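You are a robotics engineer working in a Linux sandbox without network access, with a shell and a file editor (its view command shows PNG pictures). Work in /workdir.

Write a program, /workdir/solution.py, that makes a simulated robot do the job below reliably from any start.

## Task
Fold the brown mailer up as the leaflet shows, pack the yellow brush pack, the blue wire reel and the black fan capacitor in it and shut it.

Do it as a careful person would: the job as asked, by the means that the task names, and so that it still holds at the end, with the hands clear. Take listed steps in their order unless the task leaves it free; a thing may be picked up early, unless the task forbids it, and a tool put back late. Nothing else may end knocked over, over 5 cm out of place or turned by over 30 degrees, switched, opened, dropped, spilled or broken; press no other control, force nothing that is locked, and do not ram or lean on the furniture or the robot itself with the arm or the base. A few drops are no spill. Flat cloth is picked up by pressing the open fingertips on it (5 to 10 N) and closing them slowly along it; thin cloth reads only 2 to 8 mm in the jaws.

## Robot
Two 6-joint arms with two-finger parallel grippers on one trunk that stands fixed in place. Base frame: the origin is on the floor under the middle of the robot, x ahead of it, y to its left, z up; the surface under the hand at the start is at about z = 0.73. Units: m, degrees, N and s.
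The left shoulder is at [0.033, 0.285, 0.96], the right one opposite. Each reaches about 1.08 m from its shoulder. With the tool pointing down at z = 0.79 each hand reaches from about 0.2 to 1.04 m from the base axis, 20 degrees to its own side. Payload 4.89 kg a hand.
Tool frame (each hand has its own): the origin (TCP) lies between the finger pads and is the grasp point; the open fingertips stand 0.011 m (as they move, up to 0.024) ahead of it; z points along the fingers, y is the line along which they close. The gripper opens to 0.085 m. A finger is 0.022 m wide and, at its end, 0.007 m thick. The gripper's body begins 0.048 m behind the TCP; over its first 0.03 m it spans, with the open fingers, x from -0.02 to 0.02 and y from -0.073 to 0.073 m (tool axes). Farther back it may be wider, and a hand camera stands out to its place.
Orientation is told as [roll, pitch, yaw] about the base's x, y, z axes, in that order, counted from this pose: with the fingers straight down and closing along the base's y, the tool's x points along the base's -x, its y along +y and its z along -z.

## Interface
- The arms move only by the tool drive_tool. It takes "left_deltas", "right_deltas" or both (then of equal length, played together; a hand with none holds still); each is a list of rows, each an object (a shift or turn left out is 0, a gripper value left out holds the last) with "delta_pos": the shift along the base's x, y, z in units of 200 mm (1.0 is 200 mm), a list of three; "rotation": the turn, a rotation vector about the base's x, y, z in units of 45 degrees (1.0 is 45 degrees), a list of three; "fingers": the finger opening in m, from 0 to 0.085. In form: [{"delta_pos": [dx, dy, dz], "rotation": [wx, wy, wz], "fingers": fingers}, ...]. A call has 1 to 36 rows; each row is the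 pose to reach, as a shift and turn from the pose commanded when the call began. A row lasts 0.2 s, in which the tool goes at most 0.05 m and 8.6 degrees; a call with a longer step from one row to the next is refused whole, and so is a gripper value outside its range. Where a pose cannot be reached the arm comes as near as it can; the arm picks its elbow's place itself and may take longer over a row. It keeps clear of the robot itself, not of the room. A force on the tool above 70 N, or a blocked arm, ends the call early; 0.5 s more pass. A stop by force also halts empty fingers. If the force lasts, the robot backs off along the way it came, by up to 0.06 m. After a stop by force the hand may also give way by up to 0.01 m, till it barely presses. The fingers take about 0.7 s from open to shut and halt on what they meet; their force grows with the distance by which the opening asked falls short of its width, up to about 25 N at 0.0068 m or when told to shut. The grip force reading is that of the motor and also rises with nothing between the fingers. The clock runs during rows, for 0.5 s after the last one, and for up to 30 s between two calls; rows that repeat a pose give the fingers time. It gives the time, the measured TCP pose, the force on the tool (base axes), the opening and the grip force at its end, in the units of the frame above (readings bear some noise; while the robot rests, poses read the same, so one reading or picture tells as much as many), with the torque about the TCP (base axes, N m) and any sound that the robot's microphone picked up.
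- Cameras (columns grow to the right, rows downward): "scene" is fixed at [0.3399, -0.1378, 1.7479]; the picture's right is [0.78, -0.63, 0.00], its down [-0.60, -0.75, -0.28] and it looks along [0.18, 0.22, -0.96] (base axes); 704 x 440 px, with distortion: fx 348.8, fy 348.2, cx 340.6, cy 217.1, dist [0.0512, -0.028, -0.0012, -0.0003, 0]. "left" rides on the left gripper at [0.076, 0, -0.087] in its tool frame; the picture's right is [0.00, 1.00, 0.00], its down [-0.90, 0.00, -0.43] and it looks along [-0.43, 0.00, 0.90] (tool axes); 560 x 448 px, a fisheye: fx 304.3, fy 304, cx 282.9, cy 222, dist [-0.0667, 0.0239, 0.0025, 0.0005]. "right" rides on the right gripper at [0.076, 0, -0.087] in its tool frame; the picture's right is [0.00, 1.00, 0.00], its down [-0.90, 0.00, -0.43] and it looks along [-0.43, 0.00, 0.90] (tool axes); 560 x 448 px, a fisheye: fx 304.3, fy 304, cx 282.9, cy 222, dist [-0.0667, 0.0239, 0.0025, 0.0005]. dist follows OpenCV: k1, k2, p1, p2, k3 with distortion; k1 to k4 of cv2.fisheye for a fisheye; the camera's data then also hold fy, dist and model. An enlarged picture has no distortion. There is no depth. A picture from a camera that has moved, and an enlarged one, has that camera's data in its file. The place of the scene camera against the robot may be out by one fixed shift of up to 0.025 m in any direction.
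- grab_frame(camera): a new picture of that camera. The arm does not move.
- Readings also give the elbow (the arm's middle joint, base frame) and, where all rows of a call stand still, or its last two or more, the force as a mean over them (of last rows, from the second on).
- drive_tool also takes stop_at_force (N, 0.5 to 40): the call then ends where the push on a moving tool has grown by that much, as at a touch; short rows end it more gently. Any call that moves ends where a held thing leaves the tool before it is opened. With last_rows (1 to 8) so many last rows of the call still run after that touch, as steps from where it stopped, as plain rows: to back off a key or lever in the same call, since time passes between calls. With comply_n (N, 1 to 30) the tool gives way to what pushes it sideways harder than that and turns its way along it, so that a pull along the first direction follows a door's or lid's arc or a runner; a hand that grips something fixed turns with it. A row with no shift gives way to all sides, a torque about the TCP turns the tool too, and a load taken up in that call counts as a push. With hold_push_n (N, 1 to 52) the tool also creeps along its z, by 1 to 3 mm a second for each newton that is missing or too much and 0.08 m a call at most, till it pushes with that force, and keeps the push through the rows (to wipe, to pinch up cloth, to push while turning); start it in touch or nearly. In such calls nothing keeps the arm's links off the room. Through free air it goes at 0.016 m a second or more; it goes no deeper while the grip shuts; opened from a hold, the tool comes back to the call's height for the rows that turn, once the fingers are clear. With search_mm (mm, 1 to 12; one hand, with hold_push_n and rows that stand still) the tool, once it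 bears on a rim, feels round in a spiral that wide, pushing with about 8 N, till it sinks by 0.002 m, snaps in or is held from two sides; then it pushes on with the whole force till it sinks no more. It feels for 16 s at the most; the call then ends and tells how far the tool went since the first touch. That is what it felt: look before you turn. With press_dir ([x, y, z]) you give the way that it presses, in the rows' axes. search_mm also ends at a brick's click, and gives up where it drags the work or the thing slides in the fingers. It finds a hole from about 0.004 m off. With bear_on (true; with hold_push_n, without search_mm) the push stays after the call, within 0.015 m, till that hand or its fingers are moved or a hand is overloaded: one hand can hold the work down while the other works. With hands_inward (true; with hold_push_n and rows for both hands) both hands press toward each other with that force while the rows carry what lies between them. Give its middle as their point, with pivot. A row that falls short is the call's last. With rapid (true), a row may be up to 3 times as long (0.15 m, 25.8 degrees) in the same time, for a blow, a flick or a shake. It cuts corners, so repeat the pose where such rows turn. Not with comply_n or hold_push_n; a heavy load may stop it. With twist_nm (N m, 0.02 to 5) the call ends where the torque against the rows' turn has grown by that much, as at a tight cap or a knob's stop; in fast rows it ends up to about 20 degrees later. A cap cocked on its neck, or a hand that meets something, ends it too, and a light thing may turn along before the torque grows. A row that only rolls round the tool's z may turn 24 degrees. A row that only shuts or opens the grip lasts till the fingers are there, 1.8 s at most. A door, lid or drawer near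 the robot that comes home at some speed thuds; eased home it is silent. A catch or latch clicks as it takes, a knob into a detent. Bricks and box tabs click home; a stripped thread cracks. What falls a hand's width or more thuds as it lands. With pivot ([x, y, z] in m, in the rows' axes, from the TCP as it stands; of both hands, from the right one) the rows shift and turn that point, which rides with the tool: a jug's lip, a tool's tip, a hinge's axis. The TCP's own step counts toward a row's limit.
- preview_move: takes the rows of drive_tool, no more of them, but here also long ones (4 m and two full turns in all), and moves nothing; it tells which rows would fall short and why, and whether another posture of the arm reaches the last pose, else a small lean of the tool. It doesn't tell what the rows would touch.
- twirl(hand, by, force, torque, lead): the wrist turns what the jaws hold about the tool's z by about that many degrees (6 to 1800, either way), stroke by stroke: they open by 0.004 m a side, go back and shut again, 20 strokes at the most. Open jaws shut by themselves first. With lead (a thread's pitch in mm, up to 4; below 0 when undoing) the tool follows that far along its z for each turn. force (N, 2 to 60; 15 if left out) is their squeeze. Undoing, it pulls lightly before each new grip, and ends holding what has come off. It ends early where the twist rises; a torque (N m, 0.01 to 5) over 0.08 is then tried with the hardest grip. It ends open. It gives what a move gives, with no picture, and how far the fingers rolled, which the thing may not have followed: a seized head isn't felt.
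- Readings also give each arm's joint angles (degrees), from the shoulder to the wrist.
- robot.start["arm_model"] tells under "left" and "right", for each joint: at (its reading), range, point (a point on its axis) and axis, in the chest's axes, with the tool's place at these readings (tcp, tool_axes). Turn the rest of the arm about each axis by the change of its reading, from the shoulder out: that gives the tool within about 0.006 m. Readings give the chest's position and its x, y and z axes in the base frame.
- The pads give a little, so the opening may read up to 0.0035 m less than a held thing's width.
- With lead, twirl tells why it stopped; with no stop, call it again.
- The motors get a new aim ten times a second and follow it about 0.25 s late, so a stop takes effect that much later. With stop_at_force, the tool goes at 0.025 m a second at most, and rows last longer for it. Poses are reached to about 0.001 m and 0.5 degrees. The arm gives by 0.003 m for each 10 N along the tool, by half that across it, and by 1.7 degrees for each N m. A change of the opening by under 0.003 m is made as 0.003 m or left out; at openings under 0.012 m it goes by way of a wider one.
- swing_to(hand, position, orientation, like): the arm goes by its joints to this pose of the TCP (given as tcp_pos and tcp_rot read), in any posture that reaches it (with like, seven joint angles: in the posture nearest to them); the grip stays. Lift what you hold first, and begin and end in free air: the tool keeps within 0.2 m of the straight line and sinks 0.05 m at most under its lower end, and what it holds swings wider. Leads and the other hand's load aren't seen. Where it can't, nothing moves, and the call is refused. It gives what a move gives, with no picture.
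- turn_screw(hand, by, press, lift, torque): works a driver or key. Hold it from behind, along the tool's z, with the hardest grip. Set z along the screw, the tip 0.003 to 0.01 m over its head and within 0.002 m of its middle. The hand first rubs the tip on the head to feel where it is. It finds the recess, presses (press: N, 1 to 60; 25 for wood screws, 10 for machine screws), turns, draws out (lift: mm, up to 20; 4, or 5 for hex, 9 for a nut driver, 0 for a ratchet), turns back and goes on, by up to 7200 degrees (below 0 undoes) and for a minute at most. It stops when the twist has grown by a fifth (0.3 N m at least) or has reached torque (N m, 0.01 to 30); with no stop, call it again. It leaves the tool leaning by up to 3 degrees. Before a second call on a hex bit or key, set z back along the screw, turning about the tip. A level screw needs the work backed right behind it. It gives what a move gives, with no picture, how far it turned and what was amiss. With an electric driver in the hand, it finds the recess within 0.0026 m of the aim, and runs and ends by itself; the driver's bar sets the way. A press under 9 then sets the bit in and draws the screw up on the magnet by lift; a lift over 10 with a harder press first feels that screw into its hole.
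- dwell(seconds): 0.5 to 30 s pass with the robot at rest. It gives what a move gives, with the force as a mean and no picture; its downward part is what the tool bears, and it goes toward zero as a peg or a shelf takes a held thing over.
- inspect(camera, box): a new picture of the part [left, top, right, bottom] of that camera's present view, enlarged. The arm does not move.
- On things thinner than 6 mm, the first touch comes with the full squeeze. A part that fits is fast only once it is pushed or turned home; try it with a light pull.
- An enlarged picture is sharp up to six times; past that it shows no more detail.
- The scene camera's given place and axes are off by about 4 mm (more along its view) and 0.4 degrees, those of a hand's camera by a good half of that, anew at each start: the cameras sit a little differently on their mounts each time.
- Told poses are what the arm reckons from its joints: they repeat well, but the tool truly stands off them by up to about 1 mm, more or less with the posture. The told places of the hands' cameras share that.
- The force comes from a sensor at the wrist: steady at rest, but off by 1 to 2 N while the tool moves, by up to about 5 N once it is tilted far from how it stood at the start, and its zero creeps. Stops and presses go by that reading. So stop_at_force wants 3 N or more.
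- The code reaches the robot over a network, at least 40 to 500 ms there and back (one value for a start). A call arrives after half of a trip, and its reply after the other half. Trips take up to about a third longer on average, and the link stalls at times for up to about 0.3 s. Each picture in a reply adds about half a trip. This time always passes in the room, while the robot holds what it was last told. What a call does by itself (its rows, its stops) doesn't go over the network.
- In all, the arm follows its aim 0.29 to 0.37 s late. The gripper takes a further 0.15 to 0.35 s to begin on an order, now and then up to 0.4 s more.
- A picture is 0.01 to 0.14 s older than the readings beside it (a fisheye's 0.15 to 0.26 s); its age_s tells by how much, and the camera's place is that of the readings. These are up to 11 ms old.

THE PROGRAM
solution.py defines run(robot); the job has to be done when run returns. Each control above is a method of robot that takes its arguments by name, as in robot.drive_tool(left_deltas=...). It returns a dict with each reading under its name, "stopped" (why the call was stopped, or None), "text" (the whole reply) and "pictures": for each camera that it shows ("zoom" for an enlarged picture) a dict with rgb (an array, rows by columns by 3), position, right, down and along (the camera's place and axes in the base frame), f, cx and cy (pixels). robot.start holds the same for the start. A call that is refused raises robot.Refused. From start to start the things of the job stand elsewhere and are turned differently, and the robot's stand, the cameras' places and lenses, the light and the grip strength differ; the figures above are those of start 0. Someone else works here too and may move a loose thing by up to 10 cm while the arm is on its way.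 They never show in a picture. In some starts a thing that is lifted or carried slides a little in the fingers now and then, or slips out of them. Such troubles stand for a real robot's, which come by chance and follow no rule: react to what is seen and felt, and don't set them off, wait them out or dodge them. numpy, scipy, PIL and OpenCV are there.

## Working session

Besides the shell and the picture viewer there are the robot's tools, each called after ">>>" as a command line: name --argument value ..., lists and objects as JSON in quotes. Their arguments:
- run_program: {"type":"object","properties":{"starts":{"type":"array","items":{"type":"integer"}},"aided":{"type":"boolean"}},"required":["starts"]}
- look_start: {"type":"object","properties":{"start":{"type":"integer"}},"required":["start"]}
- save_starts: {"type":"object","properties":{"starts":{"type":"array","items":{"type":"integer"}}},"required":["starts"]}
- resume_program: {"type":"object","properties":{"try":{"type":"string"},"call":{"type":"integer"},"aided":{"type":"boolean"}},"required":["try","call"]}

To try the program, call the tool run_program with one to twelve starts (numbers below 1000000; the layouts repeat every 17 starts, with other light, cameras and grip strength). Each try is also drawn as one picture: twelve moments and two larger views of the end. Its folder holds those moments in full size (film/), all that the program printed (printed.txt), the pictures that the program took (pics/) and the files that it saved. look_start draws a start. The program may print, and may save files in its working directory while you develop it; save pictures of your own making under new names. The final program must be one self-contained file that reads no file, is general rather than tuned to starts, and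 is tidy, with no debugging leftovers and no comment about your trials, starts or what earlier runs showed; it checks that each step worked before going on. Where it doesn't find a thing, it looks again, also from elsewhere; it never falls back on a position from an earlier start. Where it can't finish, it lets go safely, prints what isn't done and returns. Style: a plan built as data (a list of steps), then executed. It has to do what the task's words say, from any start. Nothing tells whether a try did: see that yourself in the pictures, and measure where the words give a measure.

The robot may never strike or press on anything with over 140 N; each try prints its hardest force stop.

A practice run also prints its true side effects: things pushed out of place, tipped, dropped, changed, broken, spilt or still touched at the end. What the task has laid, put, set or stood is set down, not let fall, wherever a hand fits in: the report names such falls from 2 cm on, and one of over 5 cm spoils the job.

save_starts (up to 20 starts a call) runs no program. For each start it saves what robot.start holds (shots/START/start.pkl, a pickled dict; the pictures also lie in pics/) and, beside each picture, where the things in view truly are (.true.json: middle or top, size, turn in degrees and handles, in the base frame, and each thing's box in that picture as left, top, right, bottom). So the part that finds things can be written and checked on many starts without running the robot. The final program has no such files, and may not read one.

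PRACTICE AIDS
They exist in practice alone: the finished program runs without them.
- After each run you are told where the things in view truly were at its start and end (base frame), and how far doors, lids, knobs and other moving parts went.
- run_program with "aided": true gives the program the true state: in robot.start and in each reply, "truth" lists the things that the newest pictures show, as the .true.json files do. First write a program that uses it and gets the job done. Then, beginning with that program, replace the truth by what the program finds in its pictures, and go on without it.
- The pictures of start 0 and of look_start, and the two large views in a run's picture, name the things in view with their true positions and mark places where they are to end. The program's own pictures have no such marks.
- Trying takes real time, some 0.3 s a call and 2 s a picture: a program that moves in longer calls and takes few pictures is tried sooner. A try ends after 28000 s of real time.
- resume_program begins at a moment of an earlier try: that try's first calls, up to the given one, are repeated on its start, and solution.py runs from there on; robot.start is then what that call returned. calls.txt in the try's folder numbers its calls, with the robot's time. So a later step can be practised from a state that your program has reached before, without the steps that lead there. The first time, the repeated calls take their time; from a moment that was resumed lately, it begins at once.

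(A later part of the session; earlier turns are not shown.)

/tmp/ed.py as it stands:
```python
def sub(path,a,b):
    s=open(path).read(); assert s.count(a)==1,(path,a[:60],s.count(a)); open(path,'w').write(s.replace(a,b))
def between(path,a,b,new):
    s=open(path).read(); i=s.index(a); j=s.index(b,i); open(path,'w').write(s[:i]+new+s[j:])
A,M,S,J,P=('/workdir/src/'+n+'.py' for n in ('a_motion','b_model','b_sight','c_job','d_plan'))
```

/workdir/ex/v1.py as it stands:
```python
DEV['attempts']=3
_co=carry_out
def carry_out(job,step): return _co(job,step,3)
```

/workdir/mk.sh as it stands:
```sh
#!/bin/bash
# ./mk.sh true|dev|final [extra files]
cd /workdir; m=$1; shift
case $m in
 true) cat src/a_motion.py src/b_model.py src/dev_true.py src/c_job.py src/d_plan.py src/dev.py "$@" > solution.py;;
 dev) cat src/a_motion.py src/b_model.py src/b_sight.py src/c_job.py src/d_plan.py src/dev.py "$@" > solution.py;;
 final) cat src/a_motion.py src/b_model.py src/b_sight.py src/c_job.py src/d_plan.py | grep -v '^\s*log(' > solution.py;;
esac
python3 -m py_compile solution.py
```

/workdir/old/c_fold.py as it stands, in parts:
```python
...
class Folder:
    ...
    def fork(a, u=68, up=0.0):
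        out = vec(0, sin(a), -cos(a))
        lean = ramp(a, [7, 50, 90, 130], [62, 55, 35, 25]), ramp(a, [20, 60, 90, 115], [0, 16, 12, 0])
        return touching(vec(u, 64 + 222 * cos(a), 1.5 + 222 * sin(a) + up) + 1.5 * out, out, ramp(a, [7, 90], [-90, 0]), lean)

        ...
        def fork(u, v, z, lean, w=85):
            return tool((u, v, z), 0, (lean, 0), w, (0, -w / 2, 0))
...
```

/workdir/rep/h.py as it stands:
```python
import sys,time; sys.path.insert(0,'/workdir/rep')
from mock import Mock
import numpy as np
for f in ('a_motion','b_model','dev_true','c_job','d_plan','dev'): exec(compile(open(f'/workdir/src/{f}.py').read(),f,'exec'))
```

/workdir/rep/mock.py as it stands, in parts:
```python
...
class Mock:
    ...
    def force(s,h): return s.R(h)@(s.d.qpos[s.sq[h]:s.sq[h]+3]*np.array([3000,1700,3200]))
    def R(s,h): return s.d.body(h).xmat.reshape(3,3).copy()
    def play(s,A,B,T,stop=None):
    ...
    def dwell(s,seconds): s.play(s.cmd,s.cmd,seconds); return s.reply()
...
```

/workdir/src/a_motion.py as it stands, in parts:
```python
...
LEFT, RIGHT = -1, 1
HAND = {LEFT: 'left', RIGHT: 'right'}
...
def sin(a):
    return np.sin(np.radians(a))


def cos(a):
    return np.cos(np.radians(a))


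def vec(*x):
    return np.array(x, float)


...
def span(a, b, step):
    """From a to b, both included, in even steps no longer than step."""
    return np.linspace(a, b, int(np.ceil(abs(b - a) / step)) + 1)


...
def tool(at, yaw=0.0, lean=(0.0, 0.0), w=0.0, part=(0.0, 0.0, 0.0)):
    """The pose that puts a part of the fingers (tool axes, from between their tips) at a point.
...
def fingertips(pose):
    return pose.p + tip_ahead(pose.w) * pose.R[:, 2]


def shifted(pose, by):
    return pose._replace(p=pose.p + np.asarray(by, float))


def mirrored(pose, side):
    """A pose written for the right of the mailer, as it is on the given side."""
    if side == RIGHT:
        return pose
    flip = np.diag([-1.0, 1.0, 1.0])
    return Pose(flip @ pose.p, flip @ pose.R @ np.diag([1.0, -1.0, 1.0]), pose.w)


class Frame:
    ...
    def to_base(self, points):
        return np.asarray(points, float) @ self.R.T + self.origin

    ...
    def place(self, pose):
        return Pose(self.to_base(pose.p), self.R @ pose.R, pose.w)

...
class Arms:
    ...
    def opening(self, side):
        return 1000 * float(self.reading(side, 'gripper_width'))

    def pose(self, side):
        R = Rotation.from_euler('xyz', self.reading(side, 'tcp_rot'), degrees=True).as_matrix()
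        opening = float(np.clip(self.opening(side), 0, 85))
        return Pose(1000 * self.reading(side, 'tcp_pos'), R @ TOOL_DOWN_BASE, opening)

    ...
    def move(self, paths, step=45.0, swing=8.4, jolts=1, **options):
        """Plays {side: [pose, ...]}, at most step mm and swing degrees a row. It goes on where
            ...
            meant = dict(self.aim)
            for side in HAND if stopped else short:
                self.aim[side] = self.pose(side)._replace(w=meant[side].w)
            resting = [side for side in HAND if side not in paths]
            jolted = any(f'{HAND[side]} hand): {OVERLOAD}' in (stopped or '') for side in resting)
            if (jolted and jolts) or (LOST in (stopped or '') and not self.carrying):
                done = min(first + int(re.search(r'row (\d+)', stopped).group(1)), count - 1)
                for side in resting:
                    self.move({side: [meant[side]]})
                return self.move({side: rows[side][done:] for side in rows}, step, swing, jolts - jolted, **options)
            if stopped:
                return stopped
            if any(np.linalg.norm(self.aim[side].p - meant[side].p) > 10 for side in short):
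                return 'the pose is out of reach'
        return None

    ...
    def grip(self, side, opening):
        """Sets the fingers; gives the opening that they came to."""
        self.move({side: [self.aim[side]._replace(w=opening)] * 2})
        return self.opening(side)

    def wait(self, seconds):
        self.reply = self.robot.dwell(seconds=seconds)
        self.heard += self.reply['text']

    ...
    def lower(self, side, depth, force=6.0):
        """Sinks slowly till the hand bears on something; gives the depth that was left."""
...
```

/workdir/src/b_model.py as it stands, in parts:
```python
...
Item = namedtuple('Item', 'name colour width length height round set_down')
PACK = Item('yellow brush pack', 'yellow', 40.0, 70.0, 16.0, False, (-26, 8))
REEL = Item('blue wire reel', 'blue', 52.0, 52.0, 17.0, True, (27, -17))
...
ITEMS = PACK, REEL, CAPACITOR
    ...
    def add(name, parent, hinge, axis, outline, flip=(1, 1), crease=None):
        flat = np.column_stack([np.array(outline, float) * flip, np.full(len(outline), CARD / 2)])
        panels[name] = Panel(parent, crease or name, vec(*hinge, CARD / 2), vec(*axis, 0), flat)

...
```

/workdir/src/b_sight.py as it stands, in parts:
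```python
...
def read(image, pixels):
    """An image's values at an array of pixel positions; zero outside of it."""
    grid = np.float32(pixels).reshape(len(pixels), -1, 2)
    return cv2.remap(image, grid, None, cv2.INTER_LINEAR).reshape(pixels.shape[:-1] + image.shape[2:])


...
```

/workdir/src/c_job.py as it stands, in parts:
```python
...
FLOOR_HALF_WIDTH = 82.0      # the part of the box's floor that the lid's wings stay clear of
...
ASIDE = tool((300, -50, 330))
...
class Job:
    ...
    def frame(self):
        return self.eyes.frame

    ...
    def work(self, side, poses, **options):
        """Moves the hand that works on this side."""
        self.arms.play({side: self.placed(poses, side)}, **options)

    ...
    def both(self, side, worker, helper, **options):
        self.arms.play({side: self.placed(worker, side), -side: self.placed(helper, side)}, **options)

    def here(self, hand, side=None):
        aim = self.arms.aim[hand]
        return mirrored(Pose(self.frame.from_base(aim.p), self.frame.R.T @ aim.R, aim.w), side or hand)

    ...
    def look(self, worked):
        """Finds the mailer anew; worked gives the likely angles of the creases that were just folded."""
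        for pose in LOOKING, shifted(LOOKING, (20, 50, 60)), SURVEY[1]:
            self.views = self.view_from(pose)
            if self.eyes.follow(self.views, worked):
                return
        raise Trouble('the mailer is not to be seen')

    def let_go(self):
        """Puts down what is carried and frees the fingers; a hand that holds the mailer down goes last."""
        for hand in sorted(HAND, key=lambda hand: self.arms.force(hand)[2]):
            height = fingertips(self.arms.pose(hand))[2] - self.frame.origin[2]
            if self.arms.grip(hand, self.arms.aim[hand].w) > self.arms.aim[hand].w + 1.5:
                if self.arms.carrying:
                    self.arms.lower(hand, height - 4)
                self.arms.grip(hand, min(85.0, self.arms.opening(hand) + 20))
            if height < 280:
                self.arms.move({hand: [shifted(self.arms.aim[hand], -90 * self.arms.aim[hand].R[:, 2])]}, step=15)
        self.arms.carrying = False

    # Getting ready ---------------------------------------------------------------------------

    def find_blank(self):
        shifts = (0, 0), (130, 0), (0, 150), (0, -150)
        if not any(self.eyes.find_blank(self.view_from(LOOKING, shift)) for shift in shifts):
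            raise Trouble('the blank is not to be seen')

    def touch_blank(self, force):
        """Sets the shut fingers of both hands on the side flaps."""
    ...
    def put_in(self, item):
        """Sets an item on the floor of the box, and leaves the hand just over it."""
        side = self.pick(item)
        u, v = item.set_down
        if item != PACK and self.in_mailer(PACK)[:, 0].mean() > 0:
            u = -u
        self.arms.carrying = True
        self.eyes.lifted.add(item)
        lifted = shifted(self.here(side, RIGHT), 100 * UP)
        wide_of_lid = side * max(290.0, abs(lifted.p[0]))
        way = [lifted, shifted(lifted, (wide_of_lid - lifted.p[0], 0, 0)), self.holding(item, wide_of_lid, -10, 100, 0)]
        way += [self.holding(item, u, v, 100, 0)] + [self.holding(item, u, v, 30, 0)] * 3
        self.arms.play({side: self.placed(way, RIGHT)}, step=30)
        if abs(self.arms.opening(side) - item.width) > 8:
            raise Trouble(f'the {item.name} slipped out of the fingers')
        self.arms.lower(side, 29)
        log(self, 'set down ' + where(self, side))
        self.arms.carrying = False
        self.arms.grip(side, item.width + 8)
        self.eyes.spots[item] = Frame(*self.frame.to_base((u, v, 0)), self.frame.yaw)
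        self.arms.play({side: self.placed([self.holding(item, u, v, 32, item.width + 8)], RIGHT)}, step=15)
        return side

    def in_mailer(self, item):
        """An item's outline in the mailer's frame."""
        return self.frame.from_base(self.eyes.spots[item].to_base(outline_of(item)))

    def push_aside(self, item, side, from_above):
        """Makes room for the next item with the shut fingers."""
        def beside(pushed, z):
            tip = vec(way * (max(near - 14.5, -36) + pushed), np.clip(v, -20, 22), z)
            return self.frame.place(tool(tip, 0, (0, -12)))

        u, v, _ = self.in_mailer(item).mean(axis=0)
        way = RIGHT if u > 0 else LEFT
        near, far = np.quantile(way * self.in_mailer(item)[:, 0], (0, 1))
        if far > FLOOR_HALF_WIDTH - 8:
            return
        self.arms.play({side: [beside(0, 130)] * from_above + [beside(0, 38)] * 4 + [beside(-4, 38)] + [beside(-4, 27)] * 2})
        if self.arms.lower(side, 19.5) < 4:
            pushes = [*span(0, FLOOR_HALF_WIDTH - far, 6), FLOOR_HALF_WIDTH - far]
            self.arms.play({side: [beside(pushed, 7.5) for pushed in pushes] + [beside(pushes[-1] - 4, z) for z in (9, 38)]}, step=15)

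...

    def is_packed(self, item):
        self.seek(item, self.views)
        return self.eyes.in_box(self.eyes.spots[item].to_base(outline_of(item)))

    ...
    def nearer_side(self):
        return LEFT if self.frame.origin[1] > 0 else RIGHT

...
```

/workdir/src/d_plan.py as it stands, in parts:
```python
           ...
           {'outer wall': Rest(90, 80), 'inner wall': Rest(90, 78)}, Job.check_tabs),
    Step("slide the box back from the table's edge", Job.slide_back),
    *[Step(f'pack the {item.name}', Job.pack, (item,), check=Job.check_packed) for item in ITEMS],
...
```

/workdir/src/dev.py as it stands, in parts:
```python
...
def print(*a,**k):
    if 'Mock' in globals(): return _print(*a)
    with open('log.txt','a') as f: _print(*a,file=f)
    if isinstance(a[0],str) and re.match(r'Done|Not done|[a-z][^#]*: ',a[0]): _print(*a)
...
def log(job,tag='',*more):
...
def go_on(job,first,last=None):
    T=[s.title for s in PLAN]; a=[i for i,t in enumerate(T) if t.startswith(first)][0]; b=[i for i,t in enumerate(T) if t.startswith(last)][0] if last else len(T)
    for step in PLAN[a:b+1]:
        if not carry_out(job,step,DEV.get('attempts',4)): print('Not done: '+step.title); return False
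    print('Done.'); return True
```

```bash
cd /workdir; cat > /tmp/e3.py <<'E'
exec(open('/tmp/ed.py').read())
sub(A,"self.move({side: [meant[side]]})","self.move({side: [meant[side]]}, step=8)")
sub(M,"(-26, 8))","(26, 8))")
between(J,'''        for hand in sorted(HAND, key=lambda hand: self.arms.force(hand)[2]):''','''    # Getting ready''','''        carrying, self.arms.carrying = self.arms.carrying, False
        for hand in sorted(HAND, key=lambda hand: self.arms.force(hand)[2]):
            height = fingertips(self.arms.pose(hand))[2] - self.frame.origin[2]
            if carrying and self.arms.grip(hand, 0) > 10:
                self.arms.lower(hand, height - 4)
            if self.arms.opening(hand) > self.arms.aim[hand].w + 1.5:
                self.arms.grip(hand, min(85.0, self.arms.opening(hand) + 20))
            if height < 280:
                self.arms.move({hand: [shifted(self.arms.aim[hand], -90 * self.arms.aim[hand].R[:, 2])]}, step=15)

''')
sub(J,'''        u, v = item.set_down
        if item != PACK and self.in_mailer(PACK)[:, 0].mean() > 0:
            u = -u
''','''        u, v = vec(self.berth(item), 1) * item.set_down
''')
between(J,'''    def push_aside(self, item, side, from_above):''','''    def is_packed(self, item):''','''    def berth(self, item):
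        """The side of the box for an item: the first keeps to the side that it is on."""
        first = RIGHT if self.in_mailer(ITEMS[0])[:, 0].mean() > 0 else LEFT
        return first if item == ITEMS[0] else -first

    def push_aside(self, item, side):
        """Makes room for the next item with the shut fingers."""
        def beside(pushed, z):
            tip = way * (np.clip(near - 14.5, -36, 36) + pushed), np.clip(outline[:, 1].mean(), -20, 22), z
            return self.frame.place(tool(tip, 0, (0, -12)))

        way, outline = self.berth(item), self.in_mailer(item)
        near, far = np.quantile(way * outline[:, 0], (0, 1))
        travel = FLOOR_HALF_WIDTH - far
        if travel > 8:
            self.arms.play({side: [beside(0, 42)] * 4 + [beside(-4, 42)] * 2})
            if self.arms.lower(side, 34.5) < 4:
                self.arms.play({side: [beside(pushed, 7.5) for pushed in [*span(0, travel, 6), travel]]
                                + [beside(travel - 4, z) for z in (9, 42)]}, step=15)

    def pack(self, item):
        if self.is_packed(item):
            side = self.nearer_side()
            self.both(side, [tool((0, -20, z), 0, (0, -12)) for z in (200, 110)], [mirrored(ASIDE, LEFT)])
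        else:
            side = self.put_in(item)
        if item != ITEMS[-1]:
            self.push_aside(item, side)
        self.work(side, [shifted(self.here(side), (0, -15, 110))], step=25)

''')
E
python3 /tmp/e3.py; ./mk.sh dev ex/v1.py; cat > rep/t16.py <<'E'
from h import *
import pickle
r=Mock(c=(0.56,0.05),yaw=-70,mu=0.8,xe=0.449,items={'yellow brush pack':((.60,-.26),(.04,.07,.016),-130),'blue wire reel':((.72,-.26),(.052,.052,.017),0),'black fan capacitor':((.66,.37),(.038,.055,.017),106)})
E
grep -n "def \|^class" rep/mock.py | cut -c1-160; ls /tmp/*.pkl; head -12 rep/t15.py | cut -c1-200
```

```text
6:def rect(a,b,c,d): return [(a,c),(b,c),(b,d),(a,d)]
7:def mir(p,su=1,sv=1): return [(su*u,sv*v) for u,v in p]
23:def tip_ahead(w): return 0.011+np.sqrt(0.057**2-(0.0375-(0.0853-w)/2)**2)-0.043
24:def xml(items,mu,xe):
26:    def mesh(n,V): meshes.append(f'<mesh name="{n}" vertex="{" ".join("%.5f"%x for x in np.ravel(V)/1000)}"/>'); return f'type="mesh" mesh="{n}"'
27:    def panel(n):
35:    def hand(h,ct):
59:class Refused(Exception): pass
60:class Mock:
62:    def __init__(s,c=(0.53,0.0),yaw=-90,items={},mu=0.65,angles={},folds={},xe=0.445):
79:    def crease(s,dt):
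89:    def force(s,h): return s.R(h)@(s.d.qpos[s.sq[h]:s.sq[h]+3]*np.array([3000,1700,3200]))
90:    def R(s,h): return s.d.body(h).xmat.reshape(3,3).copy()
91:    def play(s,A,B,T,stop=None):
113:    def gap(s):
115:    def drive_tool(s,left_deltas=None,right_deltas=None,stop_at_force=None,**kw):
132:            def stop():
143:    def dwell(s,seconds): s.play(s.cmd,s.cmd,seconds); return s.reply()
144:    def grab_frame(s,camera): r=s.reply(); r['pictures']={camera:{'rgb':np.zeros((4,4,3),np.uint8)}}; return r
145:    def reply(s,why=None):
151:        def thing(n,b):
155:    def report(s):
157:    def hulls(s):
167:    def snap(s): s.frames.append((s.d.time,s.d.geom_xpos.copy(),s.d.geom_xmat.copy(),s.d.qpos[:3].copy()))
168:    def draw(s,fr,az,el,at=(0,0,0.07),size=300,span=0.42):
181:    def sheet(s,name,views=((0,0),),cols=5,frames=None,**k):
/tmp/poses.pkl
from h import *
r=Mock(c=(0.53,0.0),yaw=-90,mu=0.8,xe=0.449,folds={'back wall':135})
_r=r.report
job=Job(r); log(job,'job'); job.eyes.xe=449; job.eyes.frame=Frame(530,0,729.4,-90); job.look({})
for st in PLAN[4:7]: carry_out(job,st)
```

```bash
cd /workdir; cat > rep/t16.py <<'E'
from h import *
import os,mujoco
r=Mock(c=(0.535,0.0),yaw=-90,mu=0.8,xe=0.449,items={'yellow brush pack':((.60,-.31),(.04,.07,.016),-130),'blue wire reel':((.72,-.31),(.052,.052,.017),0),'black fan capacitor':((.66,.37),(.038,.046,.017),106)})
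_r=r.report
r.report=lambda:'; '.join(x for x in ('; '+_r().replace(' | ','; | ')).split('; ') if re.search(r'palm|body|wrist|sidebox|camera|bracket|link|coupler|table',x))
job=Job(r); log(job,'job')
out=sys.stdout; sys.stdout=open('/dev/null','w'); go_on(job,'find','slide the box'); sys.stdout=out
def put(item,u,v,yaw):
    a=r.m.jnt_qposadr[r.m.body(item.name).jntadr[0]]; r.d.qpos[a:a+3]=job.frame.to_base((u,v,14))/1000; y=np.radians(job.frame.yaw+yaw)/2; r.d.qpos[a+3:a+7]=(np.cos(y),0,0,np.sin(y)); job.eyes.lifted.add(item); r.dwell(0.5); job.look({})
for case in ([],[(PACK,-15,5,12)],[(PACK,60,-10,-20)]):
    if os.fork()==0:
        print('=====',[c[1:] for c in case])
        for c in case: put(*c)
        go_on(job,'pack the y','pack the y')
        if case: put(REEL,5*np.sign(-case[0][1]),-10,0)
        go_on(job,'pack the blue','pack the black'); sys.stdout.flush(); os._exit(0)
    os.wait()
E
cd rep; timeout 570 python3 t16.py 2>&1 | grep -v '^\s*$' | cut -c1-200
```

```text
===== []
317 #161 gripped tip[312.8  27.4   4.4] w39.8:  | 573 2 -90  
325 #163 set down tip[26.   9.   7.3] w39.8:  | 573 2 -90 R[0 0 6] 
339 #172 PACK THE YELLOW BRUSH PACK:  | 573 2 -90  pack [61.  9. 11.] 6 t0; reel [312. 147.   8.] 90 t0; capacitor [-368.   87.    8.] 196 t0
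Done.
348 #177 gripped tip[312.1 147.7   4.4] w51.9:  | 573 2 -90  
357 #179 set down tip[-27.  -16.    7.3] w51.9: F=85 | 573 2 -90 R[0 0 6] 
371 #188 PACK THE BLUE WIRE REEL:  | 573 2 -90  pack [61.  9. 11.] 6 t0; reel [-56. -16.  11.] 88 t0; capacitor [-368.   87.    8.] 196 t0
381 #193 gripped tip[-368.1   87.7    4.4] w37.8:  | 573 2 -90  
389 #195 set down tip[-3.  22.   7.4] w37.8:  | 573 2 -90 L[0 0 6] 
396 #201 PACK THE BLACK FAN CAPACITOR:  | 573 2 -90  pack [61.  9. 11.] 6 t0; reel [-56. -16.  11.] 88 t0; capacitor [-3. 21. 11.] 180 t0
Done.
===== [(-15, 5, 12)]
323 #167 PACK THE YELLOW BRUSH PACK:  | 573 2 -90  pack [-50.   9.  11.] -6 t0; reel [312. 147.   8.] 90 t0; capacitor [-368.   87.    8.] 196 t0
Done.
335 #177 PACK THE BLUE WIRE REEL:  | 573 2 -90  pack [-50.   9.  11.] -6 t0; reel [  5. -10.  11.] 0 t0; capacitor [-368.   87.    8.] 196 t0
345 #182 gripped tip[-368.1   87.7    4.4] w37.8:  | 573 2 -90  
352 #184 set down tip[ 3.  22.  24.3] w37.8: F=85 | 573 2 -90 L[0 0 6] 
359 #190 PACK THE BLACK FAN CAPACITOR:  | 573 2 -90  pack [-50.   9.  11.] -6 t0; reel [  5. -10.  12.] 0 t0; capacitor [ 3. 27. 23.] 177 t35
Done.
===== [(60, -10, -20)]
315 #164 PACK THE YELLOW BRUSH PACK:  | 573 2 -90  pack [ 60. -10.  11.] -20 t0; reel [312. 147.   8.] 90 t0; capacitor [-368.   87.    8.] 196 t0
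Done.
327 #174 PACK THE BLUE WIRE REEL:  | 573 2 -90  pack [ 60. -10.  11.] -20 t0; reel [ -5. -10.  11.] 0 t0; capacitor [-368.   87.    8.] 196 t0
337 #179 gripped tip[-368.1   87.6    4.4] w37.8:  | 573 2 -90  
344 #181 set down tip[-3.  22.1 24.3] w37.8:  | 573 2 -90 L[0 0 7] 
351 #187 PACK THE BLACK FAN CAPACITOR: F=85 | 573 2 -90  pack [ 60. -10.  11.] -20 t0; reel [ -5. -10.  12.] -0 t0; capacitor [-3. 26. 23.] 183 t35
Done.
```

```bash
cd /workdir; cat > /tmp/e4.py <<'E'
exec(open('/tmp/ed.py').read())
sub(J,'''        u, v = vec(self.berth(item), 1) * item.set_down
''','''        u, v = self.place_for(item)
''')
sub(J,'''    def push_aside(self, item, side):''','''    def place_for(self, item):
        """Where to set an item down: on the floor or, if an earlier one is in the way, flat on that."""
        place = vec(self.berth(item), 1) * item.set_down
        for earlier in ITEMS[:ITEMS.index(item)]:
            middle = self.in_mailer(earlier)[:, :2].mean(axis=0)
            if np.linalg.norm(middle - place) < 48:
                return np.clip(middle, (-28, -20), (28, 22))
        return place

    def push_aside(self, item, side):''')
sub(J,'"""Sets an item on the floor of the box, and leaves','"""Sets an item down in the box, and leaves')
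E
python3 /tmp/e4.py; ./mk.sh dev ex/v1.py; cd rep; timeout 570 python3 t16.py 2>&1 | grep 'PACK THE BLACK\|==\|: [a-z]' | cut -c1-200
```

```text
===== []
396 #201 PACK THE BLACK FAN CAPACITOR:  | 573 2 -90  pack [61.  9. 11.] 6 t0; reel [-56. -16.  11.] 88 t0; capacitor [-3. 21. 11.] 180 t0
===== [(-15, 5, 12)]
359 #190 PACK THE BLACK FAN CAPACITOR:  | 573 2 -90  pack [-50.   9.  11.] -6 t0; reel [  5. -10.  11.] 0 t0; capacitor [  5. -10.  28.] 180 t0
===== [(60, -10, -20)]
351 #187 PACK THE BLACK FAN CAPACITOR: F=85 | 573 2 -90  pack [ 60. -10.  11.] -20 t0; reel [ -5. -10.  11.] -0 t0; capacitor [ -5. -10.  28.] 180 t0
```

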